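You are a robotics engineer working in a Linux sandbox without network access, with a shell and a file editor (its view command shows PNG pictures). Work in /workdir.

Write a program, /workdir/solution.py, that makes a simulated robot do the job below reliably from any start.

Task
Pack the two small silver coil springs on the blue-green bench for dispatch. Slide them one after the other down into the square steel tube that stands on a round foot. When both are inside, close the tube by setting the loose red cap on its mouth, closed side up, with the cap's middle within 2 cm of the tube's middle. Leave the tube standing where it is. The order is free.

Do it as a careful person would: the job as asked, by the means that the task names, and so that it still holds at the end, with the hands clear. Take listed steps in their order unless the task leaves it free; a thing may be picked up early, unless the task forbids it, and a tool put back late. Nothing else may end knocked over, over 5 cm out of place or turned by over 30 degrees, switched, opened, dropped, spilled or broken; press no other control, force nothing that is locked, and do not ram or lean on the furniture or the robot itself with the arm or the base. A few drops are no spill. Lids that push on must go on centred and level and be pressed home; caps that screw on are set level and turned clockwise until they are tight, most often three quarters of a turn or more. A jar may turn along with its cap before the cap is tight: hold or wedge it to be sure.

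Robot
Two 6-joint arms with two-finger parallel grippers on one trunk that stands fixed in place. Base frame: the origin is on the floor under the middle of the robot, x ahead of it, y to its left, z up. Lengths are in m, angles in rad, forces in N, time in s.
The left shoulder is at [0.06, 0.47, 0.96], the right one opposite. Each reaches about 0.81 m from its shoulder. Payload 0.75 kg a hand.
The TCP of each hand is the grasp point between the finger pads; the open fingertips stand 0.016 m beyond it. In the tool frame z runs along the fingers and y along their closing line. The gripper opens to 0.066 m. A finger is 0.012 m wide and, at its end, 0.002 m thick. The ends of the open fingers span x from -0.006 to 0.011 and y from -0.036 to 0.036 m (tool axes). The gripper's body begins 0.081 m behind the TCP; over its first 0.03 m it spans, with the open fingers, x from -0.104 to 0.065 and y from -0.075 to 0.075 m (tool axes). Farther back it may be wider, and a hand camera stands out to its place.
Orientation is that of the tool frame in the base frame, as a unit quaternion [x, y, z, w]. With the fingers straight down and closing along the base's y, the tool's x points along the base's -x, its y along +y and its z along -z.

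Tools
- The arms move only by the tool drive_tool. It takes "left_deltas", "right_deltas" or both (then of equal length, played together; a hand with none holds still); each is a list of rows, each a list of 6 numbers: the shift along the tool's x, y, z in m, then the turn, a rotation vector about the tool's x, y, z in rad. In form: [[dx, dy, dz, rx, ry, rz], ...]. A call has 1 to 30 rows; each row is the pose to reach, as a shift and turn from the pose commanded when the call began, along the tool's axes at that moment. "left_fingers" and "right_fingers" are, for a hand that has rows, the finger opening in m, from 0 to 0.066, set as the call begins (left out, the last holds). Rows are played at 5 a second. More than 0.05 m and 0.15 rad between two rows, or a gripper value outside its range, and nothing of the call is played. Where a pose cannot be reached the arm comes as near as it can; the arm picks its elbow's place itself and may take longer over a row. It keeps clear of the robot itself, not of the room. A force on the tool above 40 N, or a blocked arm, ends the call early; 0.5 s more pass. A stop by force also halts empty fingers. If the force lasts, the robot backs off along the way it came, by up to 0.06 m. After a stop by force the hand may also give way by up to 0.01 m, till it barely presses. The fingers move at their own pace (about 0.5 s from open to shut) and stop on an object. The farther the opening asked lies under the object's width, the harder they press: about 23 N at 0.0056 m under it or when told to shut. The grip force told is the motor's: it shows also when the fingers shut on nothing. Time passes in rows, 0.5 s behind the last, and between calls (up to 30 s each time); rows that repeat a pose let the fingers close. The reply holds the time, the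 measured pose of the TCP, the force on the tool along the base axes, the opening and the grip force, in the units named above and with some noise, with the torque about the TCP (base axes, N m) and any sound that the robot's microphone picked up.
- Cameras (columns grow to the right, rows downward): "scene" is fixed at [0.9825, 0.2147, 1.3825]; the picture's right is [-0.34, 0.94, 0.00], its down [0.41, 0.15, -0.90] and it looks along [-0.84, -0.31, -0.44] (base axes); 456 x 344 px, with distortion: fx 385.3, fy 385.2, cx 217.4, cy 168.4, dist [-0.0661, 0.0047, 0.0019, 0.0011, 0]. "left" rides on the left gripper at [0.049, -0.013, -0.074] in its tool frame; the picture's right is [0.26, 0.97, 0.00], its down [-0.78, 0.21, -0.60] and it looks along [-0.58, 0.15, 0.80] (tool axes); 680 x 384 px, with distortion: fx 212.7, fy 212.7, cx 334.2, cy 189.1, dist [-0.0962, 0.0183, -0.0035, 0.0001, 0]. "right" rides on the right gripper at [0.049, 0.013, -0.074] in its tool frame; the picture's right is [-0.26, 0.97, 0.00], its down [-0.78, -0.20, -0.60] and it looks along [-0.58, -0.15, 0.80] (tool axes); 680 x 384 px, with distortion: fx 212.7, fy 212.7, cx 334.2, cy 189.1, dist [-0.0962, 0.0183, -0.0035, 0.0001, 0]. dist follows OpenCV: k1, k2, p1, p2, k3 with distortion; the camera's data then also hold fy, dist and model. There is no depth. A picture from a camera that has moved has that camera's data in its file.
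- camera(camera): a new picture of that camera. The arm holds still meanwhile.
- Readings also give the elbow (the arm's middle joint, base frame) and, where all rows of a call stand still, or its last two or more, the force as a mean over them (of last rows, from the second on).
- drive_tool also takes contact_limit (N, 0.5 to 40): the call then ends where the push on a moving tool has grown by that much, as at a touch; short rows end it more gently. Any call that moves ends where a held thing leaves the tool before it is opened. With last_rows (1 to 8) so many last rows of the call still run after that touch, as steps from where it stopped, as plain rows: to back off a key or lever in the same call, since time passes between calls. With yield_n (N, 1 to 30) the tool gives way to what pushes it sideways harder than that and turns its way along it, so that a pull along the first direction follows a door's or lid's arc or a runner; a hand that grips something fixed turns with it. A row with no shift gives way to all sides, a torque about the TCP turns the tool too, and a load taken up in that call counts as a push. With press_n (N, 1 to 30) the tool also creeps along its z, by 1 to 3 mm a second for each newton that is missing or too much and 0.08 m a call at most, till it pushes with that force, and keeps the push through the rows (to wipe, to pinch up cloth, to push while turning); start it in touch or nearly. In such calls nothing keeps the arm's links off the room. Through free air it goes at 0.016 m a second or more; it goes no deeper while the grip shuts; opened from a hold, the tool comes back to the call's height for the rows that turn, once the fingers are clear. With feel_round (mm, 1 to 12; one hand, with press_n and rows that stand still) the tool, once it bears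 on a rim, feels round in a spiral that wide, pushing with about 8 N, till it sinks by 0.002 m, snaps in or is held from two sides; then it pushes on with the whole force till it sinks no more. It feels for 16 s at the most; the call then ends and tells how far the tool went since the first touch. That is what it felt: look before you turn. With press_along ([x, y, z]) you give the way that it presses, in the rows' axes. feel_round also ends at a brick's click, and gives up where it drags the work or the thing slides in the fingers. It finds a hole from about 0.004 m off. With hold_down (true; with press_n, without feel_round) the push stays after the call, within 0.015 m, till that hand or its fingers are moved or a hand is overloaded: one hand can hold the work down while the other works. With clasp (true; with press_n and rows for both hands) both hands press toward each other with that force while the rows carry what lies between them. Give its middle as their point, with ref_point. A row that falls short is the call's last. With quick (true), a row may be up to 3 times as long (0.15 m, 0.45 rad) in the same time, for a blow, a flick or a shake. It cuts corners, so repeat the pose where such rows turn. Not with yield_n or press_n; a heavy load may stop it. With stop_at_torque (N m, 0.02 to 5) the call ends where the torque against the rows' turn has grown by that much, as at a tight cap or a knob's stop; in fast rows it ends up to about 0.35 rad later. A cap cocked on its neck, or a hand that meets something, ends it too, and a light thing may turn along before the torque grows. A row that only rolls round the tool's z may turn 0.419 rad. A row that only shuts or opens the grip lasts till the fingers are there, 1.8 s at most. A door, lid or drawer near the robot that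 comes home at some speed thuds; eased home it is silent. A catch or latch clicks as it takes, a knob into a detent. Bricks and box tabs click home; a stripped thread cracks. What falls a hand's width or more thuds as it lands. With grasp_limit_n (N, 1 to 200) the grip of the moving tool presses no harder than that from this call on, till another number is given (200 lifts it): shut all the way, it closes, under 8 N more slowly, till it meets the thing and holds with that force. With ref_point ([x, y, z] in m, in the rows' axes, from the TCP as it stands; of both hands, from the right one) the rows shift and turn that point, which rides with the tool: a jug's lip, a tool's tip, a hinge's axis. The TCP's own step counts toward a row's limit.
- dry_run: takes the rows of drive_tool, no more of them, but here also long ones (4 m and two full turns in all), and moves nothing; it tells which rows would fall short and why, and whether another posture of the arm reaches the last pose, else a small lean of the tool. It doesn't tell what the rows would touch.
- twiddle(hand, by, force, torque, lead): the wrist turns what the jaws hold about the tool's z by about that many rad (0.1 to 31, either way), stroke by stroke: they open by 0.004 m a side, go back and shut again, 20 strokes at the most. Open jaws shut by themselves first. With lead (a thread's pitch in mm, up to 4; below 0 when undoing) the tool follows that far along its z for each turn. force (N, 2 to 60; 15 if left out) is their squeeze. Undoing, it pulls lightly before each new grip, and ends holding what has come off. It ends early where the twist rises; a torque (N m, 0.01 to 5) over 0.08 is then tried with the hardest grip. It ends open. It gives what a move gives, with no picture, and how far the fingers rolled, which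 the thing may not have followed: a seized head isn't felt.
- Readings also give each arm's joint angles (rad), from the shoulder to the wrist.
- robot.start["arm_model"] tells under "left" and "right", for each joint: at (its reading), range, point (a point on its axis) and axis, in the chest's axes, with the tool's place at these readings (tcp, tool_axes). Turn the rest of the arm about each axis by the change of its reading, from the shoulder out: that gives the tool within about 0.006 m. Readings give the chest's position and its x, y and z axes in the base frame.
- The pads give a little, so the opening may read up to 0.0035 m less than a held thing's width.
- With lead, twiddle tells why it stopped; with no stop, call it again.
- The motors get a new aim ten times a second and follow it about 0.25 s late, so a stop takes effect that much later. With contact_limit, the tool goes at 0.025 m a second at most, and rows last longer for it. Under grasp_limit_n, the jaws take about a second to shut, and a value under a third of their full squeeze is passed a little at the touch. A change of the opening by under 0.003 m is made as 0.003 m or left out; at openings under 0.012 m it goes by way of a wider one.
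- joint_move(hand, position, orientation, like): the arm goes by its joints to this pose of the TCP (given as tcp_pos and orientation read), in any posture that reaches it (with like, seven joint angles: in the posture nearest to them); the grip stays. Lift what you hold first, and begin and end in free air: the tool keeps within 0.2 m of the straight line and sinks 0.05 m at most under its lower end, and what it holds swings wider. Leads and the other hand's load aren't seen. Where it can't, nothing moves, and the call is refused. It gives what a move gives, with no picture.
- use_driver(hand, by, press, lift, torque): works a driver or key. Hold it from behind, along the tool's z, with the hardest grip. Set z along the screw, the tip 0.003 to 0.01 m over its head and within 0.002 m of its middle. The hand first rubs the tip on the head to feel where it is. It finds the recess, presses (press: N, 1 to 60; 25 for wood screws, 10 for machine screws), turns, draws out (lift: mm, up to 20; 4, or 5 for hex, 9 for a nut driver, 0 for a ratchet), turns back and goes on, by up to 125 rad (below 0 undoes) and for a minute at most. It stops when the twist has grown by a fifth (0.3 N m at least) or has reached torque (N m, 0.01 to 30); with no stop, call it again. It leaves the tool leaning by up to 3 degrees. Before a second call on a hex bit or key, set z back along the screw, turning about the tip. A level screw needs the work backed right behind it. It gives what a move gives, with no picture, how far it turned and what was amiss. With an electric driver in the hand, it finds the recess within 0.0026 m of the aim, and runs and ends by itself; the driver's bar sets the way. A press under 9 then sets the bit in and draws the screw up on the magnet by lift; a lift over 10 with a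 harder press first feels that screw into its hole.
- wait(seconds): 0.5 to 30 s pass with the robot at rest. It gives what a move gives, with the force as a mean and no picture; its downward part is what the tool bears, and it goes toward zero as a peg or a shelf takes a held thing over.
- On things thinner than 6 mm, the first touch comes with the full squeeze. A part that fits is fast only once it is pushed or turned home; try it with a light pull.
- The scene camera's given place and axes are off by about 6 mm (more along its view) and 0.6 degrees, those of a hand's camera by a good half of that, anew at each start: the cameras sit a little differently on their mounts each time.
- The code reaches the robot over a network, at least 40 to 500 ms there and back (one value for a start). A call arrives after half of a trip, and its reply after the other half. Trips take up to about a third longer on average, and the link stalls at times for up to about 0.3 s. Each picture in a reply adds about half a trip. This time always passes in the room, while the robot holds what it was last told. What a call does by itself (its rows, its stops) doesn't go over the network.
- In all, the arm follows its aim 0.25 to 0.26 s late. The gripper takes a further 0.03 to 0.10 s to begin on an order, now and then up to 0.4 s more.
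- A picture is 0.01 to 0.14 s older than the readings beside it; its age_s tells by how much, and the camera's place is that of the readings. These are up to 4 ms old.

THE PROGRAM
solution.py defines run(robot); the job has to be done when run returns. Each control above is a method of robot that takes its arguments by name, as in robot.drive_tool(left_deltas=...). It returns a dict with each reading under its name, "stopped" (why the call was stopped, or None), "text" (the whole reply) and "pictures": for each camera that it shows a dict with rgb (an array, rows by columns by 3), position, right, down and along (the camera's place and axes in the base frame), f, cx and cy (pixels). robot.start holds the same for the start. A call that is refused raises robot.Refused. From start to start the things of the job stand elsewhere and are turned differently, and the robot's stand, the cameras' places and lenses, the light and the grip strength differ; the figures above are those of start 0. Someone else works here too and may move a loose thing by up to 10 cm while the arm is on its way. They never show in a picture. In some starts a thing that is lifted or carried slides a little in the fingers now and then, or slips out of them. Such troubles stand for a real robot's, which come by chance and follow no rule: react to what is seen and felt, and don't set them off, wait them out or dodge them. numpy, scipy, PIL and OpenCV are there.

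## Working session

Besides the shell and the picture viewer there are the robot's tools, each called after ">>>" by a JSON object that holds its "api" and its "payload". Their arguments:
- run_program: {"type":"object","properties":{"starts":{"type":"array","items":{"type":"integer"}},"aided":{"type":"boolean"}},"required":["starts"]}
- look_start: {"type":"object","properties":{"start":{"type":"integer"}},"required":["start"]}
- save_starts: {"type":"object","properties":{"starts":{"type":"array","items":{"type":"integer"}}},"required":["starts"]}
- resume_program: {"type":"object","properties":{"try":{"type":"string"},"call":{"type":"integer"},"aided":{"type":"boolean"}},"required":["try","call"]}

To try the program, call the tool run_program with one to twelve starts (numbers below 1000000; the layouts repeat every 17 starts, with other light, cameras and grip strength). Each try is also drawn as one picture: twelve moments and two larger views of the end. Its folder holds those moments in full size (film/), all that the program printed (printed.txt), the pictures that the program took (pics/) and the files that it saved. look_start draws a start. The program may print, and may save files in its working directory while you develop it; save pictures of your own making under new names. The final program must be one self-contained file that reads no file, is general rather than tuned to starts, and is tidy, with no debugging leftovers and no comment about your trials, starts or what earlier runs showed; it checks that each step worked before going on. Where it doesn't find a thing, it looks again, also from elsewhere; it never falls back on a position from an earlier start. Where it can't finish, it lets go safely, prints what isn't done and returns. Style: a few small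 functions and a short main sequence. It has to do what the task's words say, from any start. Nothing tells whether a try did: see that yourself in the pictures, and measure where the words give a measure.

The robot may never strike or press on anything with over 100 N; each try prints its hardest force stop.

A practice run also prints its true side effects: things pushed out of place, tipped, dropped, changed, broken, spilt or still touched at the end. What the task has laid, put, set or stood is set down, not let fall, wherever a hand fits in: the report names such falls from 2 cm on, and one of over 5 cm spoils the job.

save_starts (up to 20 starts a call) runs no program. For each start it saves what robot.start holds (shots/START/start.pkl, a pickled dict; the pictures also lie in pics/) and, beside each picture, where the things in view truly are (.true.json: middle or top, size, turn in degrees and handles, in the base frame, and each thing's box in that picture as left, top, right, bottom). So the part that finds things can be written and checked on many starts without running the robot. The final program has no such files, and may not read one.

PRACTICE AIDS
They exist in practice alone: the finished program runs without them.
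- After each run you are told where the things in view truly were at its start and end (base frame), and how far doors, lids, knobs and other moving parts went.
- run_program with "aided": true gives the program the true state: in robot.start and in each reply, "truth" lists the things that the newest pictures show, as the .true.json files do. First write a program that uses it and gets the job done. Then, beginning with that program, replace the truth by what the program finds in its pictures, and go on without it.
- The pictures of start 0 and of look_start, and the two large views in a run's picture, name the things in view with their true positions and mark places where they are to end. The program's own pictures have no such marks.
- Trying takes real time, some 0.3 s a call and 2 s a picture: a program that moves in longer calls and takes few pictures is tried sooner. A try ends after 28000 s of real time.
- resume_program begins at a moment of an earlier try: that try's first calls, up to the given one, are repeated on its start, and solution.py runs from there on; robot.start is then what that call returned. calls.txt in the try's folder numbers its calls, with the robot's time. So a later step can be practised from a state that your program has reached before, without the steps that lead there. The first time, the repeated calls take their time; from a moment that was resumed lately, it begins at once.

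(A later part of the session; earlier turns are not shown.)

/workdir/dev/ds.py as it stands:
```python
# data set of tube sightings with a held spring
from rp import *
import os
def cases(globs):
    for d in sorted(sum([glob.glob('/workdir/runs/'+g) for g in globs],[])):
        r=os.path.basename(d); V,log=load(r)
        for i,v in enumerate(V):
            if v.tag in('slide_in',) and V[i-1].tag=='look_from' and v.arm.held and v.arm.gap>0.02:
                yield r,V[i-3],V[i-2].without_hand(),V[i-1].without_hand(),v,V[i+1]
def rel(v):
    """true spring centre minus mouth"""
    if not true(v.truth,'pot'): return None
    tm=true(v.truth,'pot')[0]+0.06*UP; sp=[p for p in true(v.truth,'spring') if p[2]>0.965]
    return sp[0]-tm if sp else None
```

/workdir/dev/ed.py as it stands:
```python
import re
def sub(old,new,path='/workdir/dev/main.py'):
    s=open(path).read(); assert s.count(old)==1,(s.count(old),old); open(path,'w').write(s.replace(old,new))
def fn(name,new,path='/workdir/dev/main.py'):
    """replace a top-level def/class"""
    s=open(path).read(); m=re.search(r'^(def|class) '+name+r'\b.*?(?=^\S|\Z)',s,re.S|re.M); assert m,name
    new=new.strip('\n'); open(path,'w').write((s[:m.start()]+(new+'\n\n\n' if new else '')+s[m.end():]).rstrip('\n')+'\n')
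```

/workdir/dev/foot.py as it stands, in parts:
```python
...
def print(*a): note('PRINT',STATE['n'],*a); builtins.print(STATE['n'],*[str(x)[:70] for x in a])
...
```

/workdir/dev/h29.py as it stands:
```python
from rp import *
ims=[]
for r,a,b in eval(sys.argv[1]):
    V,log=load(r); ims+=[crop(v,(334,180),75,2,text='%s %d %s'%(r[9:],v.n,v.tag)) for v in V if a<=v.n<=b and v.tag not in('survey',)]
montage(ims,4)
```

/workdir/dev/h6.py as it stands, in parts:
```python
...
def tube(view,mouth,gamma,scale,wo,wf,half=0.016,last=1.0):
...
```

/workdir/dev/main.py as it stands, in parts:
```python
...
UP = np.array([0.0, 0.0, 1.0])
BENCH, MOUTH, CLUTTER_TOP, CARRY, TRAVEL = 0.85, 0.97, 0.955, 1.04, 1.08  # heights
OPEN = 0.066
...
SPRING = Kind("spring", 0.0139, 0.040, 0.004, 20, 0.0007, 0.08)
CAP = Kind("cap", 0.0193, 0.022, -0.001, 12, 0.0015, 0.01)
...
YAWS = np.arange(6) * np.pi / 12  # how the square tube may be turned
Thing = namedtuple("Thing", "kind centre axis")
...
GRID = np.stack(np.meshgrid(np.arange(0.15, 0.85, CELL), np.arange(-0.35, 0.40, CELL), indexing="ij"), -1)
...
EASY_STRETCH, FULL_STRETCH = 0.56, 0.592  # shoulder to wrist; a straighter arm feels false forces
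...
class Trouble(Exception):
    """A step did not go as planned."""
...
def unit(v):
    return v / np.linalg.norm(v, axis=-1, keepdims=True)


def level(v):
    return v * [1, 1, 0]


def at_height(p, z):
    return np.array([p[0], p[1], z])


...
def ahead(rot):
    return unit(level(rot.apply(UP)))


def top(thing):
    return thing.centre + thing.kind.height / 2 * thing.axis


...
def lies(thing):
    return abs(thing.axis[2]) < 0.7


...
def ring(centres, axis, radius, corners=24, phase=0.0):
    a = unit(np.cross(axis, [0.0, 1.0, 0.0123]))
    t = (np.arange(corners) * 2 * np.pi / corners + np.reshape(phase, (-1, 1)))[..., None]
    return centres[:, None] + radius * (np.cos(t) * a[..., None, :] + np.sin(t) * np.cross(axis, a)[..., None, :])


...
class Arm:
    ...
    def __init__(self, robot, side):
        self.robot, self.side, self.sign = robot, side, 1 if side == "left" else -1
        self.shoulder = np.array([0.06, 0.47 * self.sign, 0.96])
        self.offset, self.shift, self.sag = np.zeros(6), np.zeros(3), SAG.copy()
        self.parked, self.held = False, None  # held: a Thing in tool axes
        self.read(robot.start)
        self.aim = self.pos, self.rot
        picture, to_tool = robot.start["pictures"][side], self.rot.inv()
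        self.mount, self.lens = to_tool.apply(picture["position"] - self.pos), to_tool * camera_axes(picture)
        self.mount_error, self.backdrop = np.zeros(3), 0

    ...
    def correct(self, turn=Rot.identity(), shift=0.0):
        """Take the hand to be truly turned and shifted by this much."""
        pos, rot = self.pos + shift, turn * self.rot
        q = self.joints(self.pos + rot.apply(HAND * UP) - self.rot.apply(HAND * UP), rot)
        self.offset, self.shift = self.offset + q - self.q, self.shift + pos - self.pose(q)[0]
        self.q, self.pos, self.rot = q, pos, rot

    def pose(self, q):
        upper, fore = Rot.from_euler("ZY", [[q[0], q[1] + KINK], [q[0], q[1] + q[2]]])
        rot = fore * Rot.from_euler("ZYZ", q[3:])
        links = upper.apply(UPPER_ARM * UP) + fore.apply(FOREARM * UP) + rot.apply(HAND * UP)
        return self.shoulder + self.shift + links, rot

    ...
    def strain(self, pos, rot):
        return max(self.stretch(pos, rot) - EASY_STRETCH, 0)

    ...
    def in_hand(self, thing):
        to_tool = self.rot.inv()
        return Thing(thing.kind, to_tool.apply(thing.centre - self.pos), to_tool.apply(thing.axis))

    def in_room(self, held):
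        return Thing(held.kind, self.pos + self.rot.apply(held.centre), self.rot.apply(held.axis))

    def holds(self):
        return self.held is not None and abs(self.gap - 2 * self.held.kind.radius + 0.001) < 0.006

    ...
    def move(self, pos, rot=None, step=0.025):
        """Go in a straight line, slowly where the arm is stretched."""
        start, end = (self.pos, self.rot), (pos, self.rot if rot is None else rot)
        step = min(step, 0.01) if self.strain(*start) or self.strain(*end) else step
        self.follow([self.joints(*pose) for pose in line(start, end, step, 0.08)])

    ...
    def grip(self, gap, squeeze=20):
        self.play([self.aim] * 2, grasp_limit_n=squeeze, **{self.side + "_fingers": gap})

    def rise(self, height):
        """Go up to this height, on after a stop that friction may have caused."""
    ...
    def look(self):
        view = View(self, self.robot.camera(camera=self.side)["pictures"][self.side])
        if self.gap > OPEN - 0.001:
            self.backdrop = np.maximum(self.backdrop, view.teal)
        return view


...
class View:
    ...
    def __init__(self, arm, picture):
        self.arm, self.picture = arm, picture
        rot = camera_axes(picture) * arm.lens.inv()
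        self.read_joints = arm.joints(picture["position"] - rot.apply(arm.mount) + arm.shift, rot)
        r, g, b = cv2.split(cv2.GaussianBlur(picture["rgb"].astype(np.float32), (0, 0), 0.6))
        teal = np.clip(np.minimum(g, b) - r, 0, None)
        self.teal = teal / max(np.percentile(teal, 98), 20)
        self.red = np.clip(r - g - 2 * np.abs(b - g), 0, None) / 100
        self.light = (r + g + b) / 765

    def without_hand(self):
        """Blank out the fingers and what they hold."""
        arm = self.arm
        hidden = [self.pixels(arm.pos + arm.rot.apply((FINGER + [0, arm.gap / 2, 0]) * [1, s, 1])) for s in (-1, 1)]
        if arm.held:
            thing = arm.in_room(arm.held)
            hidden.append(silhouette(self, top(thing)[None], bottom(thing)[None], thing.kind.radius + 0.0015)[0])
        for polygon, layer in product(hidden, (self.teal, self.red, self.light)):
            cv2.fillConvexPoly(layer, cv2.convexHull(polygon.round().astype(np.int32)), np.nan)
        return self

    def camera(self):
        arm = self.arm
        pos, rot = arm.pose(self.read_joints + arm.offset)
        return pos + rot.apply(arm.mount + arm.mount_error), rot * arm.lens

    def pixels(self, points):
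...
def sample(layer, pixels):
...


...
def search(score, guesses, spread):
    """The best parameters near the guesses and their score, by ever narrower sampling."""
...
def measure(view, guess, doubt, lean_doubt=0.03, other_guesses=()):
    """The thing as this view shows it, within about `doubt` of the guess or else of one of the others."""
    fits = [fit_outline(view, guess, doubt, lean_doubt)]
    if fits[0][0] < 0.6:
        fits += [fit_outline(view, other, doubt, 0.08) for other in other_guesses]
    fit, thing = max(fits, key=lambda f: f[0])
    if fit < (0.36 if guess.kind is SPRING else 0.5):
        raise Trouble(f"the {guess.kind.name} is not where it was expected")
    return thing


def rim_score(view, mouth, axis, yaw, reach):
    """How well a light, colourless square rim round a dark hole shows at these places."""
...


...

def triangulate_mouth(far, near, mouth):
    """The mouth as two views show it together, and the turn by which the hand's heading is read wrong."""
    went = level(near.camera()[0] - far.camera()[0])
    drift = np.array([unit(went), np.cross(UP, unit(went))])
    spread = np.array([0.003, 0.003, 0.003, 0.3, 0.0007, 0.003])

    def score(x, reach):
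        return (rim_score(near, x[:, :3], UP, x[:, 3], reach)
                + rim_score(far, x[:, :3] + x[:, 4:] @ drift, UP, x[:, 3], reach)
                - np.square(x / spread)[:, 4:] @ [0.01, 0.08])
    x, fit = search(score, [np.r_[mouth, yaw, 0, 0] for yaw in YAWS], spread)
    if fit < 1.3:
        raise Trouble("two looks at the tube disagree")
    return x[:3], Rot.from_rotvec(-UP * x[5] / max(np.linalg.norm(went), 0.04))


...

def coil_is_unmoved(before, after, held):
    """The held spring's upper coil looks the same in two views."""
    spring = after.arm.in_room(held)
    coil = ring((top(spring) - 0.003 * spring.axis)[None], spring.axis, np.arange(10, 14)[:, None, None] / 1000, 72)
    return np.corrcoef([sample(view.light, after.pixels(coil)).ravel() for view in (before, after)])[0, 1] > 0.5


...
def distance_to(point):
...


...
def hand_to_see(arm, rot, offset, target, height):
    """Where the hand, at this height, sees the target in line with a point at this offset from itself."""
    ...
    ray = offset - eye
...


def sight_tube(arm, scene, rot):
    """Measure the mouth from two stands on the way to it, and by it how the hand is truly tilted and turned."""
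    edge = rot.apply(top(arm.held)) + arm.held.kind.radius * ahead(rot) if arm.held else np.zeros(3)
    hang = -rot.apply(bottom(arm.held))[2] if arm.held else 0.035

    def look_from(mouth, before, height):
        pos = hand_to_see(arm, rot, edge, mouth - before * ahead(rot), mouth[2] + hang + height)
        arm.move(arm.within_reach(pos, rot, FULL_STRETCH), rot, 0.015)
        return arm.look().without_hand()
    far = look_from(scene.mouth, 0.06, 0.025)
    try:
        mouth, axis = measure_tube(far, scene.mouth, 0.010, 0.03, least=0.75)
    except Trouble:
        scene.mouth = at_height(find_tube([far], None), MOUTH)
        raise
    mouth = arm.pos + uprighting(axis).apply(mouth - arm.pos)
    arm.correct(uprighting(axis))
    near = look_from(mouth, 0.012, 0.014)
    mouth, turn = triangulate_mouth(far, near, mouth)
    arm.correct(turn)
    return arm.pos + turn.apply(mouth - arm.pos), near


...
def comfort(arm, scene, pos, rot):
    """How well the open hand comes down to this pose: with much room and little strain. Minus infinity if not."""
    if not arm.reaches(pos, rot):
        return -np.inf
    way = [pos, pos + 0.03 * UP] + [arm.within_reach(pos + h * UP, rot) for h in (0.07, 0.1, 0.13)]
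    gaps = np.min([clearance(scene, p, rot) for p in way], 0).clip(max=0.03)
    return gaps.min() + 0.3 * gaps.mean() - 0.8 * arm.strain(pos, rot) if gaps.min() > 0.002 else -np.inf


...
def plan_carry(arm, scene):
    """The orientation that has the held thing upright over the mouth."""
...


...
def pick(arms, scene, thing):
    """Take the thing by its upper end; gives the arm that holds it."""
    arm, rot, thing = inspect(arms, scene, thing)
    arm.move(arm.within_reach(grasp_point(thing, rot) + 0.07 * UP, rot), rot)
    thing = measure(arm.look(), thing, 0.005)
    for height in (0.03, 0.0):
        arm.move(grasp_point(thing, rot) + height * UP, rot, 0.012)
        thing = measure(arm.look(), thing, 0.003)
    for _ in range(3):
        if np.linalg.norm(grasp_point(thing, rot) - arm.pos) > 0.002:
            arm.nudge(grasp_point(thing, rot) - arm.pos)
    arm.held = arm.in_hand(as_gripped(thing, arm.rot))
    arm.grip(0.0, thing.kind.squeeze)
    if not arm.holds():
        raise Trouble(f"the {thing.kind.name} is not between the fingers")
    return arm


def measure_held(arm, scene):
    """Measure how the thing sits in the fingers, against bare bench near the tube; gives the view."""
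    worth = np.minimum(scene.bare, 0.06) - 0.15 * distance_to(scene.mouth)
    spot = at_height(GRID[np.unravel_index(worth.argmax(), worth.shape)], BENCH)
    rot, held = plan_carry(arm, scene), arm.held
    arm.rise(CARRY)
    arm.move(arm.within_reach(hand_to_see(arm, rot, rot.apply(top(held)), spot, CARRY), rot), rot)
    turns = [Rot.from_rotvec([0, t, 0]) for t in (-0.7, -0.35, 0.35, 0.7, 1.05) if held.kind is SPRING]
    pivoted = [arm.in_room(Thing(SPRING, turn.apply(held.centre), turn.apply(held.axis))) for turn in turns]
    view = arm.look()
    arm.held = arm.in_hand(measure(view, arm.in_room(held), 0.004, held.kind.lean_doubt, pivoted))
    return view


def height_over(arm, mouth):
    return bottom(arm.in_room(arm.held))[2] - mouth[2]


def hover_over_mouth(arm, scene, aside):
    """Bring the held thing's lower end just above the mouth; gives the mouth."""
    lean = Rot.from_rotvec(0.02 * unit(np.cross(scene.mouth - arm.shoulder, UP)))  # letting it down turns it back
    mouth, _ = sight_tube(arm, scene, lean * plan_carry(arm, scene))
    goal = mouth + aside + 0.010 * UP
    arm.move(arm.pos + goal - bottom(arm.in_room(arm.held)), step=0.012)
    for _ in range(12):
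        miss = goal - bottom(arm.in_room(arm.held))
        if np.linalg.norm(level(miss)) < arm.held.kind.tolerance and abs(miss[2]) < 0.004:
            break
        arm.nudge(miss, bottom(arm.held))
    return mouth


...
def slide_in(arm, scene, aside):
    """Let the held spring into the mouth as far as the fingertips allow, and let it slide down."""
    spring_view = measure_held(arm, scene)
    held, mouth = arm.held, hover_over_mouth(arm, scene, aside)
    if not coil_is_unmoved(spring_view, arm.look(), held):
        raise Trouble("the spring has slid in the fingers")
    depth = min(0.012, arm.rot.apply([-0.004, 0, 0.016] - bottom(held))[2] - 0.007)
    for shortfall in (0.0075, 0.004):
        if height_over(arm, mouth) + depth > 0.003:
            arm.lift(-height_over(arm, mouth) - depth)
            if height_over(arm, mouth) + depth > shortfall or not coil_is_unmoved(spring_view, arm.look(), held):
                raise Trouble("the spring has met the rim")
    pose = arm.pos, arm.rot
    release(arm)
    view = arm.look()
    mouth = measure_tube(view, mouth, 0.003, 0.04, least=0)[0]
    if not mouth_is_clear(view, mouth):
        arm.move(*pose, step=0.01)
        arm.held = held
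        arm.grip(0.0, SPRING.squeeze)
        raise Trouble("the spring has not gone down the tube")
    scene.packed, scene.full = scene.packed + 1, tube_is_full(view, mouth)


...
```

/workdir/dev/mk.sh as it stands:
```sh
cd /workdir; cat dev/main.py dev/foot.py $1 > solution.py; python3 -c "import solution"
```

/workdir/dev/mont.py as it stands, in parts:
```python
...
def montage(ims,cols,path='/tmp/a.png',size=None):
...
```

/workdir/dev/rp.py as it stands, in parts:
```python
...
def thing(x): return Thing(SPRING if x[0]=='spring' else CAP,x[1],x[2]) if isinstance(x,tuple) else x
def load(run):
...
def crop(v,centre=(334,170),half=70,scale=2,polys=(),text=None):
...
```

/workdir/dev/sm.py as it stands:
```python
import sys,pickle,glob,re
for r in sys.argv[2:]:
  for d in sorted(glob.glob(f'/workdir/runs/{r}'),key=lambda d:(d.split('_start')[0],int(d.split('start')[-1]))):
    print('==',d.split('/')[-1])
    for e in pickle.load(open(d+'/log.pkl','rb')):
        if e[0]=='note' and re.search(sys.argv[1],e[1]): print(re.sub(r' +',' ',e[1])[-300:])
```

View /tmp/a.png

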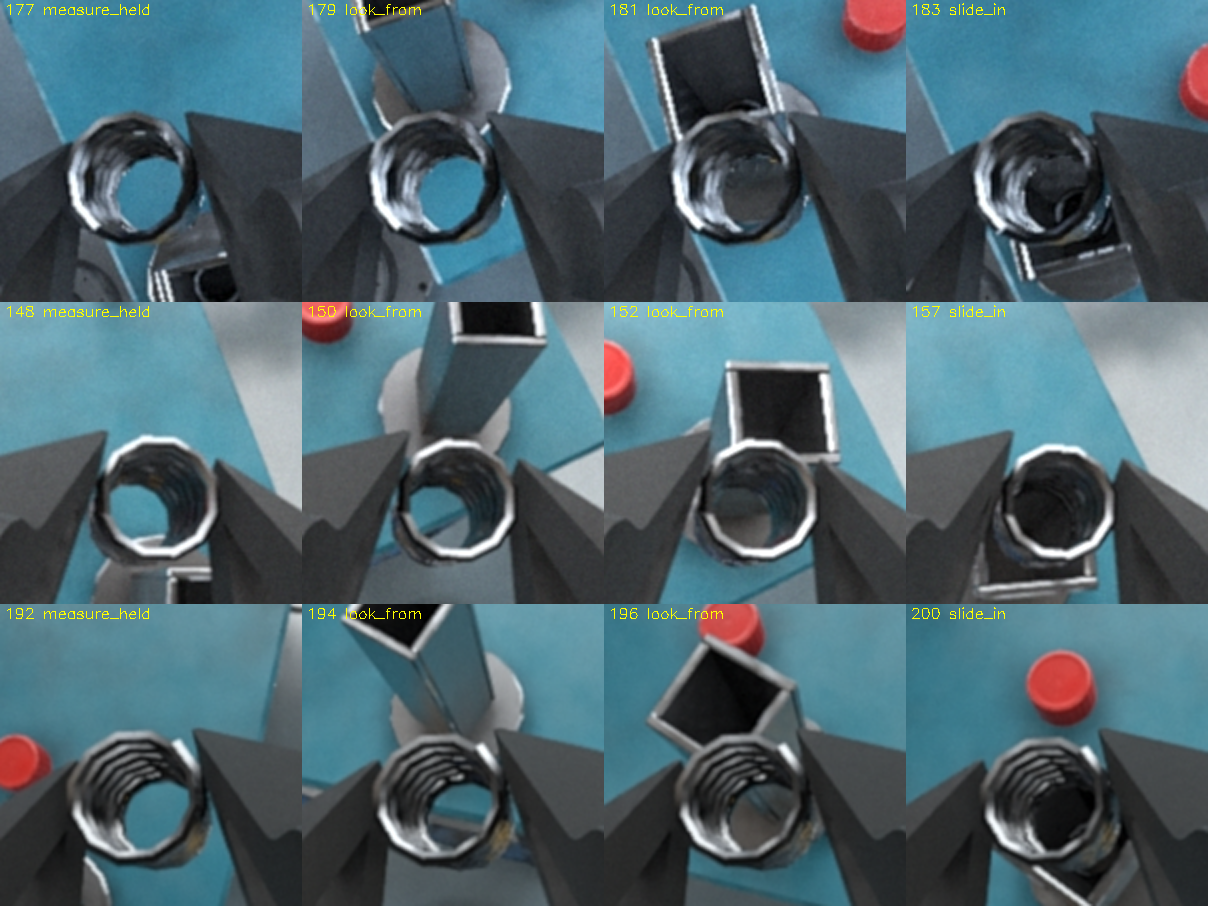

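```bash
cd /workdir/dev && cat > /tmp/e.py <<'E'
import sys; sys.path.insert(0,'/workdir/dev')
from ed import *
fn('triangulate_mouth','''
def triangulate_mouth(views, mouth):
    """The mouth as views along the hand's way show it, and the turn by which the hand's heading is read wrong."""
    ways = [level(views[-1].camera()[0] - view.camera()[0]) for view in views]
    spread = np.array([0.003, 0.003, 0.003, 0.3, 0.014, 0.06])  # mouth, its yaw, errors of the way's length and heading

    def score(x, reach):
        rims = [rim_score(view, x[:, :3] + x[:, 4:] @ [way, np.cross(way, UP)], UP, x[:, 3], reach)
                for view, way in zip(views, ways)]
        return np.mean(rims, 0) - np.square(x / spread)[:, 4:] @ [0.005, 0.03]
    x, fit = search(score, [np.r_[mouth, yaw, 0, 0] for yaw in YAWS], spread)
    if fit < 0.65:
        raise Trouble("the looks at the tube disagree")
    return x[:3], Rot.from_rotvec(x[5] * UP)
''')
sub('''    near = look_from(mouth, 0.012, 0.014)
    mouth, turn = triangulate_mouth(far, near, mouth)
    arm.correct(turn)
    return arm.pos + turn.apply(mouth - arm.pos), near
''','''    views = [far, look_from(mouth, 0.032, 0.018), look_from(mouth, 0.012, 0.015)]
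    mouth, turn = triangulate_mouth(views, mouth)
    arm.correct(turn)
    return arm.pos + turn.apply(mouth - arm.pos), views[-1]
''')
sub("Measure the mouth from two stands","Measure the mouth from three stands")
sub('''        self.light = (r + g + b) / 765
''','''        self.light, self.shine = (r + g + b) / 765, r + g + b
''')
sub('''        """Blank out the fingers and what they hold."""''','''        """Blank out the fingers and what they hold, in all layers but the shine."""''')
fn('coil_is_unmoved','''
def check_coil(arm, view, trouble):
    """Raise the trouble unless the held spring's upper coil looks as it did when it was measured."""
    spring = arm.in_room(arm.held)
    coil = ring((top(spring) - 0.003 * spring.axis)[None], spring.axis, np.arange(10, 14)[:, None, None] / 1000, 72)
    if np.corrcoef([sample(v.shine, view.pixels(coil)).ravel() for v in (arm.held_view, view)])[0, 1] < 0.5:
        raise Trouble(trouble)
''')
sub("self.parked, self.held = False, None  # held: a Thing in tool axes","self.parked, self.held, self.held_view = False, None, None  # held: a Thing in tool axes")
sub('''    if fit < (0.36 if guess.kind is SPRING else 0.5):
''','''    if fit < (0.5 if guess.kind is CAP else 0.26 if lies(guess) else 0.36):
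''')
sub('''    return gaps.min() + 0.3 * gaps.mean() - 0.8 * arm.strain(pos, rot) if gaps.min() > 0.002 else -np.inf
''','''    if gaps.min() < -0.003:
        return -np.inf
    return gaps.min() + 0.3 * gaps.mean() - 10 * max(0.002 - gaps.min(), 0) - 0.8 * arm.strain(pos, rot)
''')
sub('''    if not arm.holds():
        raise Trouble(f"the {thing.kind.name} is not between''','''    if not arm.holds():
        arm.grip(OPEN)
        raise Trouble(f"the {thing.kind.name} is not between''')
fn('measure_held','''
def measure_held(arm, scene):
    """Measure how the thing sits in the fingers, against bare bench near the tube."""
    rot, held = plan_carry(arm, scene), arm.held
    hand = hand_to_see(arm, rot, rot.apply(top(held)), BENCH * UP, CARRY)
    wrist = arm.wrist(hand, rot)
    too_far = np.hypot(distance_to(-wrist), wrist[2]) > EASY_STRETCH + 0.015
    worth = np.minimum(scene.bare, 0.06) - 0.15 * distance_to(scene.mouth) - too_far
    arm.rise(CARRY)
    arm.move(hand + at_height(GRID[np.unravel_index(worth.argmax(), worth.shape)], 0), rot)
    turns = [Rot.from_rotvec([0, t, 0]) for t in (-0.7, -0.35, 0.35, 0.7, 1.05) if held.kind is SPRING]
    pivoted = [arm.in_room(Thing(SPRING, turn.apply(held.centre), turn.apply(held.axis))) for turn in turns]
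    arm.held_view = arm.look()
    arm.held = arm.in_hand(measure(arm.held_view, arm.in_room(held), 0.004, held.kind.lean_doubt, pivoted))
''')
sub('''    lean = Rot.from_rotvec(0.02 * unit(np.cross(scene.mouth - arm.shoulder, UP)))  # letting it down turns it back
    mouth, _ = sight_tube(arm, scene, lean * plan_carry(arm, scene))
    goal = mouth + aside + 0.010 * UP
''','''    out = unit(level(scene.mouth - arm.shoulder))  # sinking by the shoulder turns the thing and takes it outward
    mouth, view = sight_tube(arm, scene, Rot.from_rotvec(0.02 * np.cross(out, UP)) * plan_carry(arm, scene))
    if arm.held.kind is SPRING:
        check_coil(arm, view, "the spring has slid in the fingers")
    goal = mouth + aside + 0.0105 * UP - 0.0004 * out
''')
sub('''    spring_view = measure_held(arm, scene)
    held, mouth = arm.held, hover_over_mouth(arm, scene, aside)
    if not coil_is_unmoved(spring_view, arm.look(), held):
        raise Trouble("the spring has slid in the fingers")
''','''    measure_held(arm, scene)
    held, mouth = arm.held, hover_over_mouth(arm, scene, aside)
    check_coil(arm, arm.look(), "the spring has slid in the fingers")
''')
sub('''            if height_over(arm, mouth) + depth > shortfall or not coil_is_unmoved(spring_view, arm.look(), held):
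                raise Trouble("the spring has met the rim")
''','''            if height_over(arm, mouth) + depth > shortfall:
                raise Trouble("the spring has met the rim")
            check_coil(arm, arm.look(), "the spring has turned in the fingers")
''')
E
python3 /tmp/e.py; cat > h26.py <<'E'
from h22 import *
E=[]
for r,vh,v1,v2,v3,v4 in cases(sys.argv[1:]):
    a=v1.arm; raws=[v.arm.q-v.arm.offset for v in (v1,v2,v2,v3)]; vs=[v1,v2,v2]
    for v in vs: v.arm=a; v.without_hand=lambda v=v:v
    def mv(*_): a.q=raws.pop(0)+a.offset; a.pos,a.rot=a.pose(a.q)
    a.move=mv; a.look=lambda: vs.pop(0)
    m,_=sight_tube(a,SimpleNamespace(mouth=v1.loc['mouth']),a.rot); mv()
    f=ahead(a.rot); B=np.array([f,np.cross(UP,f),UP]); E.append(B@(a.in_room(a.held).centre-m-rel(v3))*1000)
E=np.array(E); np.set_printoptions(precision=2); print(E.mean(0),E.std(0),np.abs(E).max(0))
E
python3 h26.py '011*' '012*'; sh mk.sh; awk 'length>120' main.py
```

```text
[ 0.13 -0.1  -0.06] [0.69 0.73 1.52] [1.32 1.79 3.59]
```

>>> {"api": "run_program", "payload": {"starts": [300,301,302,303,304,305,306,307,308,309,310,311], "aided": true}}

```text
start 300: the program ran to its end; ended at 189 s after 131 calls; force stops 0; side effects: none; picture: runs/015_start300/film.png
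truly, at the start (base frame, m): medium coil spring middle [0.347, 0.176, 0.87], turned -92.0 degrees; rod pot middle [0.313, 0.003, 0.91], turned -80.0 degrees; medium coil spring middle [0.499, -0.006, 0.87], turned -35.0 degrees; lid middle [0.43, 0.04, 0.861], turned 0.0 degrees; empty small spool middle [0.455, 0.23, 0.9], turned -134.0 degrees; empty small spool middle [0.57, 0.23, 0.9], turned -167.0 degrees; small wire spool middle [0.42, 0.505, 1.027], turned 102.0 degrees; hand winder supply pin middle [0.42, 0.505, 0.963], turned to 0.0 degrees (shut 0.0, open 360.0)
truly, at the end (base frame, m): medium coil spring middle [0.314, 0.005, 0.884], turned -111.0 degrees; rod pot middle [0.313, 0.003, 0.91], turned -80.0 degrees; medium coil spring middle [0.312, 0.001, 0.924], turned -47.0 degrees; lid middle [0.313, 0.003, 0.981], turned -19.0 degrees; small wire spool middle [0.42, 0.505, 1.027], turned 102.0 degrees; hand winder supply pin middle [0.42, 0.505, 0.963], turned to 0.0 degrees (shut 0.0, open 360.0); empty small spool middle [0.455, 0.23, 0.9], turned -134.0 degrees; hand winder reset button middle [0.55, 0.405, 0.91], slid to -0.0 (shut 0.0, open 0.004); empty small spool middle [0.57, 0.23, 0.9], turned -167.0 degrees
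truly, parts that move: hand winder supply pin turns from 0 (shut) to 360 (open) degrees: 0 at the start, 0 to 0 on the way, 0 at the end; hand winder reset button slides from 0 (shut) to 4 (open) mm: -0 at the start, -0 to -0 on the way, -0 at the end; hand winder take-up pin turns from 0 (shut) to 360 (open) degrees: 0 at the start, 0 to 0 on the way, 0 at the end; hand winder crank handle turns from 0 (shut) to 360 (open) degrees: 0 at the start, 0 to 0 on the way, 0 at the end; setter bench shims drawer slides from 0 (shut) to 392 (open) mm: 0 at the start, 0 to 0 on the way, 0 at the end

start 301: the program ran to its end; ended at 197 s after 133 calls; force stops 0; side effects: none; picture: runs/015_start301/film.png
truly, at the start (base frame, m): medium coil spring middle [0.375, 0.128, 0.87], turned -129.0 degrees; rod pot middle [0.42, -0.062, 0.91], turned 35.0 degrees; medium coil spring middle [0.576, -0.063, 0.87], turned -89.0 degrees; lid middle [0.48, 0.04, 0.861], turned 0.0 degrees; empty small spool middle [0.505, 0.23, 0.9], turned -134.0 degrees
truly, at the end (base frame, m): rod pot middle [0.42, -0.063, 0.91], turned 35.0 degrees; lid middle [0.42, -0.064, 0.981], turned -13.0 degrees; empty small spool middle [0.505, 0.23, 0.9], turned -134.0 degrees
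truly, parts that move: hand winder supply pin turns from 0 (shut) to 360 (open) degrees: 0 at the start, 0 to 0 on the way, 0 at the end; hand winder reset button slides from 0 (shut) to 4 (open) mm: -0 at the start, -0 to -0 on the way, -0 at the end; hand winder crank handle turns from 0 (shut) to 360 (open) degrees: 0 at the start, 0 to 0 on the way, 0 at the end; setter bench shims drawer slides from 0 (shut) to 392 (open) mm: 0 at the start, 0 to 0 on the way, 0 at the end

start 302: the program ran to its end; ended at 204 s after 131 calls; force stops 0; side effects: none; picture: runs/015_start302/film.png
truly, at the start (base frame, m): medium coil spring middle [0.294, 0.061, 0.87], turned 131.0 degrees; rod pot middle [0.358, -0.119, 0.91], turned -104.0 degrees; medium coil spring middle [0.504, -0.006, 0.87], turned 114.0 degrees; lid middle [0.43, -0.01, 0.861], turned 0.0 degrees; empty small spool middle [0.455, 0.18, 0.9], turned -134.0 degrees; empty small spool middle [0.57, 0.18, 0.9], turned -167.0 degrees; small wire spool middle [0.42, 0.455, 1.027], turned 102.0 degrees; hand winder supply pin middle [0.42, 0.455, 0.963], turned to 0.0 degrees (shut 0.0, open 360.0); hand winder reset button middle [0.55, 0.355, 0.91], slid to -0.0 (shut 0.0, open 0.004)
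truly, at the end (base frame, m): rod pot middle [0.358, -0.12, 0.91], turned -104.0 degrees; lid middle [0.358, -0.119, 0.981], turned -13.0 degrees; small wire spool middle [0.42, 0.455, 1.027], turned 102.0 degrees; hand winder supply pin middle [0.42, 0.455, 0.963], turned to 0.0 degrees (shut 0.0, open 360.0); empty small spool middle [0.455, 0.18, 0.9], turned -134.0 degrees; hand winder reset button middle [0.55, 0.355, 0.91], slid to -0.0 (shut 0.0, open 0.004); hand winder take-up pin middle [0.62, 0.455, 0.964], turned to 0.0 degrees (shut 0.0, open 360.0); empty small spool middle [0.57, 0.18, 0.9], turned -167.0 degrees
truly, parts that move: hand winder supply pin turns from 0 (shut) to 360 (open) degrees: 0 at the start, 0 to 0 on the way, 0 at the end; hand winder reset button slides from 0 (shut) to 4 (open) mm: -0 at the start, -0 to -0 on the way, -0 at the end; hand winder take-up pin turns from 0 (shut) to 360 (open) degrees: 0 at the start, 0 to 0 on the way, 0 at the end; hand winder crank handle turns from 0 (shut) to 360 (open) degrees: 0 at the start, 0 to 0 on the way, 0 at the end; setter bench shims drawer slides from 0 (shut) to 392 (open) mm: 0 at the start, 0 to 0 on the way, 0 at the end

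start 303: the program ran to its end; ended at 183 s after 125 calls; force stops 0; side effects: none; picture: runs/015_start303/film.png
truly, at the start (base frame, m): medium coil spring middle [0.345, 0.164, 0.87], turned 79.0 degrees; rod pot middle [0.314, -0.009, 0.91], turned 27.0 degrees; medium coil spring middle [0.592, -0.06, 0.87], turned 178.0 degrees; lid middle [0.43, 0.04, 0.861], turned 0.0 degrees; empty small spool middle [0.455, 0.23, 0.9], turned -134.0 degrees; empty small spool middle [0.57, 0.23, 0.9], turned -167.0 degrees; small wire spool middle [0.42, 0.505, 1.027], turned 102.0 degrees
truly, at the end (base frame, m): rod pot middle [0.314, -0.009, 0.91], turned 27.0 degrees; lid middle [0.313, -0.008, 0.981], turned -20.0 degrees; small wire spool middle [0.42, 0.505, 1.027], turned 102.0 degrees; hand winder supply pin middle [0.42, 0.505, 0.963], turned to 0.0 degrees (shut 0.0, open 360.0); empty small spool middle [0.455, 0.23, 0.9], turned -134.0 degrees; hand winder reset button middle [0.55, 0.405, 0.91], slid to -0.0 (shut 0.0, open 0.004); empty small spool middle [0.57, 0.23, 0.9], turned -167.0 degrees; hand winder take-up pin middle [0.62, 0.505, 0.964], turned to 0.0 degrees (shut 0.0, open 360.0)
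truly, parts that move: hand winder supply pin turns from 0 (shut) to 360 (open) degrees: 0 at the start, 0 to 0 on the way, 0 at the end; hand winder take-up pin turns from 0 (shut) to 360 (open) degrees: 0 at the start, 0 to 0 on the way, 0 at the end; hand winder reset button slides from 0 (shut) to 4 (open) mm: -0 at the start, -0 to -0 on the way, -0 at the end; hand winder crank handle turns from 0 (shut) to 360 (open) degrees: 0 at the start, 0 to 0 on the way, 0 at the end; setter bench shims drawer slides from 0 (shut) to 392 (open) mm: 0 at the start, 0 to 0 on the way, 0 at the end

start 304: the program ran to its end; ended at 181 s after 126 calls; force stops 0; side effects: none; picture: runs/015_start304/film.png
truly, at the start (base frame, m): medium coil spring middle [0.435, 0.126, 0.87], turned 54.0 degrees; rod pot middle [0.371, -0.066, 0.91], turned -122.0 degrees; medium coil spring middle [0.572, -0.072, 0.87], turned -28.0 degrees; lid middle [0.48, 0.04, 0.861], turned 0.0 degrees; empty small spool middle [0.505, 0.23, 0.9], turned -134.0 degrees
truly, at the end (base frame, m): rod pot middle [0.371, -0.066, 0.91], turned -122.0 degrees; lid middle [0.372, -0.064, 0.981], turned -13.0 degrees; hand winder supply pin middle [0.47, 0.505, 0.963], turned to 0.0 degrees (shut 0.0, open 360.0); empty small spool middle [0.505, 0.23, 0.9], turned -134.0 degrees; hand winder reset button middle [0.6, 0.405, 0.91], slid to -0.0 (shut 0.0, open 0.004)
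truly, parts that move: hand winder supply pin turns from 0 (shut) to 360 (open) degrees: 0 at the start, 0 to 0 on the way, 0 at the end; hand winder reset button slides from 0 (shut) to 4 (open) mm: -0 at the start, -0 to -0 on the way, -0 at the end; hand winder crank handle turns from 0 (shut) to 360 (open) degrees: 0 at the start, 0 to 0 on the way, 0 at the end; setter bench shims drawer slides from 0 (shut) to 392 (open) mm: 0 at the start, 0 to 0 on the way, 0 at the end

start 305: the program ran to its end; ended at 233 s after 129 calls; force stops 0; side effects: none; picture: runs/015_start305/film.png
truly, at the start (base frame, m): medium coil spring middle [0.34, 0.136, 0.87], turned 79.0 degrees; rod pot middle [0.344, -0.117, 0.91], turned -112.0 degrees; medium coil spring middle [0.557, -0.102, 0.87], turned -159.0 degrees; lid middle [0.43, -0.01, 0.861], turned 0.0 degrees; small wire spool middle [0.42, 0.455, 1.027], turned 102.0 degrees; hand winder supply pin middle [0.42, 0.455, 0.963], turned to 0.0 degrees (shut 0.0, open 360.0); hand winder take-up pin middle [0.62, 0.455, 0.964], turned to 0.0 degrees (shut 0.0, open 360.0); empty small spool middle [0.455, 0.18, 0.9], turned -134.0 degrees
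truly, at the end (base frame, m): rod pot middle [0.344, -0.117, 0.91], turned -112.0 degrees; lid middle [0.345, -0.115, 0.981], turned -24.0 degrees; small wire spool middle [0.42, 0.455, 1.027], turned 102.0 degrees; hand winder supply pin middle [0.42, 0.455, 0.963], turned to 0.0 degrees (shut 0.0, open 360.0); empty small spool middle [0.455, 0.18, 0.9], turned -134.0 degrees; empty small spool middle [0.57, 0.18, 0.9], turned -167.0 degrees
truly, parts that move: hand winder supply pin turns from 0 (shut) to 360 (open) degrees: 0 at the start, 0 to 0 on the way, 0 at the end; hand winder take-up pin turns from 0 (shut) to 360 (open) degrees: 0 at the start, 0 to 0 on the way, 0 at the end; hand winder reset button slides from 0 (shut) to 4 (open) mm: -0 at the start, -0 to -0 on the way, -0 at the end; hand winder crank handle turns from 0 (shut) to 360 (open) degrees: 0 at the start, 0 to 0 on the way, 0 at the end; setter bench shims drawer slides from 0 (shut) to 392 (open) mm: 0 at the start, 0 to 0 on the way, 0 at the end

start 306: the program ran to its end; ended at 187 s after 125 calls; force stops 0; side effects: none; picture: runs/015_start306/film.png
truly, at the start (base frame, m): medium coil spring middle [0.465, 0.117, 0.87], turned -85.0 degrees; rod pot middle [0.365, -0.013, 0.91], turned -165.0 degrees; medium coil spring middle [0.545, -0.079, 0.87], turned 84.0 degrees; lid middle [0.48, 0.04, 0.861], turned 0.0 degrees; empty small spool middle [0.505, 0.23, 0.9], turned -134.0 degrees
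truly, at the end (base frame, m): rod pot middle [0.365, -0.013, 0.91], turned -165.0 degrees; lid middle [0.365, -0.012, 0.981], turned -20.0 degrees; small wire spool middle [0.47, 0.505, 1.027], turned 102.0 degrees; hand winder supply pin middle [0.47, 0.505, 0.963], turned to 0.0 degrees (shut 0.0, open 360.0); empty small spool middle [0.505, 0.23, 0.9], turned -134.0 degrees; hand winder reset button middle [0.6, 0.405, 0.91], slid to -0.0 (shut 0.0, open 0.004)
truly, parts that move: hand winder supply pin turns from 0 (shut) to 360 (open) degrees: 0 at the start, 0 to 0 on the way, 0 at the end; hand winder reset button slides from 0 (shut) to 4 (open) mm: -0 at the start, -0 to -0 on the way, -0 at the end; hand winder crank handle turns from 0 (shut) to 360 (open) degrees: 0 at the start, 0 to 0 on the way, 0 at the end; hand winder take-up pin turns from 0 (shut) to 360 (open) degrees: 0 at the start, 0 to 0 on the way, 0 at the end; setter bench shims drawer slides from 0 (shut) to 392 (open) mm: 0 at the start, 0 to 0 on the way, 0 at the end

start 307: the program ran to its end; ended at 214 s after 142 calls; force stops 0; side effects: none; picture: runs/015_start307/film.png
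truly, at the start (base frame, m): medium coil spring middle [0.502, 0.092, 0.87], turned -168.0 degrees; rod pot middle [0.429, 0.0, 0.91], turned 79.0 degrees; medium coil spring middle [0.543, -0.038, 0.87], turned -153.0 degrees; lid middle [0.53, 0.04, 0.861], turned 0.0 degrees; empty small spool middle [0.555, 0.23, 0.9], turned -134.0 degrees
truly, at the end (base frame, m): rod pot middle [0.43, 0.0, 0.91], turned 79.0 degrees; lid middle [0.431, -0.001, 0.981], turned -10.0 degrees; small wire spool middle [0.52, 0.505, 1.027], turned 102.0 degrees; hand winder supply pin middle [0.52, 0.505, 0.963], turned to 0.0 degrees (shut 0.0, open 360.0); empty small spool middle [0.555, 0.23, 0.9], turned -134.0 degrees
truly, parts that move: hand winder supply pin turns from 0 (shut) to 360 (open) degrees: 0 at the start, 0 to 0 on the way, 0 at the end; hand winder reset button slides from 0 (shut) to 4 (open) mm: -0 at the start, -0 to -0 on the way, -0 at the end; hand winder crank handle turns from 0 (shut) to 360 (open) degrees: 0 at the start, 0 to 0 on the way, 0 at the end; setter bench shims drawer slides from 0 (shut) to 392 (open) mm: 0 at the start, 0 to 0 on the way, 0 at the end
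90 Trying again: the spring has met the rim

start 308: the program ran to its end; ended at 213 s after 128 calls; force stops 0; side effects: none; picture: runs/015_start308/film.png
truly, at the start (base frame, m): medium coil spring middle [0.33, 0.166, 0.87], turned 71.0 degrees; rod pot middle [0.393, -0.02, 0.91], turned -41.0 degrees; medium coil spring middle [0.607, 0.014, 0.87], turned 153.0 degrees; lid middle [0.43, 0.09, 0.861], turned 0.0 degrees; empty small spool middle [0.455, 0.28, 0.9], turned -134.0 degrees; empty small spool middle [0.57, 0.28, 0.9], turned -167.0 degrees
truly, at the end (base frame, m): rod pot middle [0.393, -0.02, 0.91], turned -41.0 degrees; lid middle [0.392, -0.02, 0.981], turned -2.0 degrees; empty small spool middle [0.455, 0.28, 0.9], turned -134.0 degrees; empty small spool middle [0.57, 0.28, 0.9], turned -167.0 degrees
truly, parts that move: hand winder supply pin turns from 0 (shut) to 360 (open) degrees: 0 at the start, 0 to 0 on the way, 0 at the end; setter bench shims drawer slides from 0 (shut) to 392 (open) mm: 0 at the start, 0 to 0 on the way, 0 at the end

start 309: the program ran to its end; ended at 280 s after 182 calls; force stops 0; side effects: none; picture: runs/015_start309/film.png
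truly, at the start (base frame, m): medium coil spring middle [0.332, 0.101, 0.87], turned 29.0 degrees; rod pot middle [0.364, -0.104, 0.91], turned 158.0 degrees; medium coil spring middle [0.587, -0.037, 0.87], turned 121.0 degrees; lid middle [0.43, -0.01, 0.861], turned 0.0 degrees; empty small spool middle [0.455, 0.18, 0.9], turned -134.0 degrees; empty small spool middle [0.57, 0.18, 0.9], turned -167.0 degrees; small wire spool middle [0.42, 0.455, 1.027], turned 102.0 degrees; hand winder supply pin middle [0.42, 0.455, 0.963], turned to 0.0 degrees (shut 0.0, open 360.0)
truly, at the end (base frame, m): medium coil spring middle [0.332, 0.101, 0.87], turned 29.0 degrees; rod pot middle [0.364, -0.104, 0.91], turned 158.0 degrees; medium coil spring middle [0.587, -0.037, 0.87], turned 121.0 degrees; lid middle [0.43, -0.01, 0.861], turned 0.0 degrees; small wire spool middle [0.42, 0.455, 1.027], turned 102.0 degrees; hand winder supply pin middle [0.42, 0.455, 0.963], turned to 0.0 degrees (shut 0.0, open 360.0); empty small spool middle [0.455, 0.18, 0.9], turned -134.0 degrees; hand winder reset button middle [0.55, 0.355, 0.91], slid to -0.0 (shut 0.0, open 0.004); hand winder take-up pin middle [0.62, 0.455, 0.964], turned to 0.0 degrees (shut 0.0, open 360.0); empty small spool middle [0.57, 0.18, 0.9], turned -167.0 degrees
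truly, parts that move: hand winder supply pin turns from 0 (shut) to 360 (open) degrees: 0 at the start, 0 to 0 on the way, 0 at the end; hand winder reset button slides from 0 (shut) to 4 (open) mm: -0 at the start, -0 to -0 on the way, -0 at the end; hand winder take-up pin turns from 0 (shut) to 360 (open) degrees: 0 at the start, 0 to 0 on the way, 0 at the end; hand winder crank handle turns from 0 (shut) to 360 (open) degrees: 0 at the start, 0 to 0 on the way, 0 at the end
14 Looking again: the looks at the tube disagree
44 Looking again: the looks at the tube disagree
59 Looking again: the looks at the tube disagree
89 Looking again: the looks at the tube disagree
104 Looking again: the looks at the tube disagree
134 Looking again: the looks at the tube disagree
149 Looking again: the looks at the tube disagree
179 Looking again: the looks at the tube disagree
182 Not done: the cap is not on the tube, and 0 of 2 springs were seen to go in.

start 310: the program ran to its end; ended at 227 s after 132 calls; force stops 0; side effects: none; picture: runs/015_start310/film.png
truly, at the start (base frame, m): medium coil spring middle [0.469, 0.071, 0.87], turned -156.0 degrees; rod pot middle [0.47, -0.104, 0.91], turned -114.0 degrees; medium coil spring middle [0.563, -0.051, 0.87], turned 101.0 degrees; lid middle [0.48, -0.01, 0.861], turned 0.0 degrees; empty small spool middle [0.505, 0.18, 0.9], turned -134.0 degrees; small wire spool middle [0.47, 0.455, 1.027], turned 102.0 degrees; empty small spool middle [0.62, 0.18, 0.9], turned -167.0 degrees; hand winder supply pin middle [0.47, 0.455, 0.963], turned to 0.0 degrees (shut 0.0, open 360.0)
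truly, at the end (base frame, m): medium coil spring middle [0.469, -0.105, 0.884], turned -171.0 degrees; rod pot middle [0.47, -0.104, 0.91], turned -114.0 degrees; medium coil spring middle [0.471, -0.104, 0.924], turned 89.0 degrees; lid middle [0.471, -0.104, 0.981], turned 22.0 degrees; small wire spool middle [0.47, 0.455, 1.027], turned 102.0 degrees; hand winder supply pin middle [0.47, 0.455, 0.963], turned to 0.0 degrees (shut 0.0, open 360.0); empty small spool middle [0.505, 0.18, 0.9], turned -134.0 degrees; hand winder reset button middle [0.6, 0.355, 0.91], slid to -0.0 (shut 0.0, open 0.004)
truly, parts that move: hand winder supply pin turns from 0 (shut) to 360 (open) degrees: 0 at the start, 0 to 0 on the way, 0 at the end; hand winder reset button slides from 0 (shut) to 4 (open) mm: -0 at the start, -0 to -0 on the way, -0 at the end; hand winder crank handle turns from 0 (shut) to 360 (open) degrees: 0 at the start, 0 to 0 on the way, 0 at the end; hand winder take-up pin turns from 0 (shut) to 360 (open) degrees: 0 at the start, 0 to 0 on the way, 0 at the end

start 311: the program ran to its end; ended at 285 s after 192 calls; force stops 0; side effects: none; picture: runs/015_start311/film.png
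truly, at the start (base frame, m): medium coil spring middle [0.435, 0.048, 0.87], turned -178.0 degrees; rod pot middle [0.438, -0.057, 0.91], turned -111.0 degrees; medium coil spring middle [0.665, -0.108, 0.87], turned -35.0 degrees; lid middle [0.53, -0.01, 0.861], turned 0.0 degrees; empty small spool middle [0.555, 0.18, 0.9], turned -134.0 degrees
truly, at the end (base frame, m): rod pot middle [0.438, -0.056, 0.91], turned -111.0 degrees; lid middle [0.437, -0.057, 0.981], turned 2.0 degrees; empty small spool middle [0.555, 0.18, 0.9], turned -134.0 degrees
truly, parts that move: hand winder supply pin turns from 0 (shut) to 360 (open) degrees: 0 at the start, 0 to 0 on the way, 0 at the end; hand winder reset button slides from 0 (shut) to 4 (open) mm: -0 at the start, -0 to -0 on the way, -0 at the end; hand winder crank handle turns from 0 (shut) to 360 (open) degrees: 0 at the start, 0 to 0 on the way, 0 at the end; setter bench shims drawer slides from 0 (shut) to 392 (open) mm: 0 at the start, 0 to 0 on the way, 0 at the end
65 Looking again: a spring was not found
98 Looking again: a spring was not found
```

```bash
cd /workdir/dev && python3 sm.py 'fit' '015_start309' | head -12 | cut -c1-120; python3 sm.py 'scene|plan|PRINT' '015_start311' | sed 's/array//g'| cut -c1-130; python3 sm.py triang '015*' | awk '/triang/{print $5}' | sort -n | head -24 | tr '\n' ' '; python3 h29.py "[('015_start309',8,14),('015_start309',39,44)]"; python3 - <<'E'
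import sys; sys.path.insert(0,'/workdir/dev')
from rp import *
V,log=load('015_start309')
montage([crop(v,(334,130),110,2) for v in V if v.tag=='look_from'][:9],3)
E
```

```text
== 015_start309
 fit 8 find_tube measure_tube 0.95 [ 367.4 -107.3 966.8] [21.7 0.3 1.7]
 fit 10 sight_tube measure_tube 0.94 [ 360.5 -110.1 969.7] [113.9 -0.7 -1. ]
 fit 14 sight_tube triangulate_mouth 0.57 [ 360. -108.6 970.7] [113.7 -0.8 1.3]
 fit 23 find_tube measure_tube 0.88 [ 358.4 -107.7 982.3] [26.1 3.7 5.2]
 fit 25 sight_tube measure_tube 1.69 [359.8 -98.9 974.5] [26.5 4.5 4.4]
 fit 29 sight_tube triangulate_mouth 1.08 [363.7 -95.2 973.8] [26. 1.4 -0.9]
 fit 40 sight_tube measure_tube 0.94 [ 359.5 -110.6 969.3] [23.7 -0.1 0.2]
 fit 44 sight_tube triangulate_mouth 0.59 [ 359.7 -108.4 969.9] [113.7 -1.6 0.7]
 fit 53 find_tube measure_tube 1.13 [ 367. -114. 963.8] [111.8 -1. 2.2]
 fit 55 sight_tube measure_tube 1.01 [ 357.7 -105. 959.3] [23.7 -0.6 1.9]
 fit 59 sight_tube triangulate_mouth 0.60 [ 358.7 -106.4 971.5] [23.8 -2.2 0.1]
== 015_start311
scene 32 [440.6 -58.5 970. ] [([438., 46.]), ([530., -12.])] full False packed 0
plan spring left pitch 41 q5 -2.23 stretch 0.440 gap 29 full False
PRINT 65 Looking again: a spring was not found
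scene 98 [443.4 -59.5 970. ] [([538., -18.])] full False packed 1
PRINT 98 Looking again: a spring was not found
scene 128 [443.6 -59.5 970. ] [([ 676., -110.]), ([534., -14.])] full False packed 1
plan spring right pitch 44 q5 2.65 stretch 0.588 gap 31 full False
plan cap left pitch 41 q5 -2.35 stretch 0.552 gap 14 full True
0.57 0.57 0.58 0.59 0.59 0.59 0.60 0.60 0.79 0.80 0.85 0.90 0.91 0.92 0.92 0.94 0.95 0.97 0.97 0.97 0.99 1.00 1.01 1.01 
```

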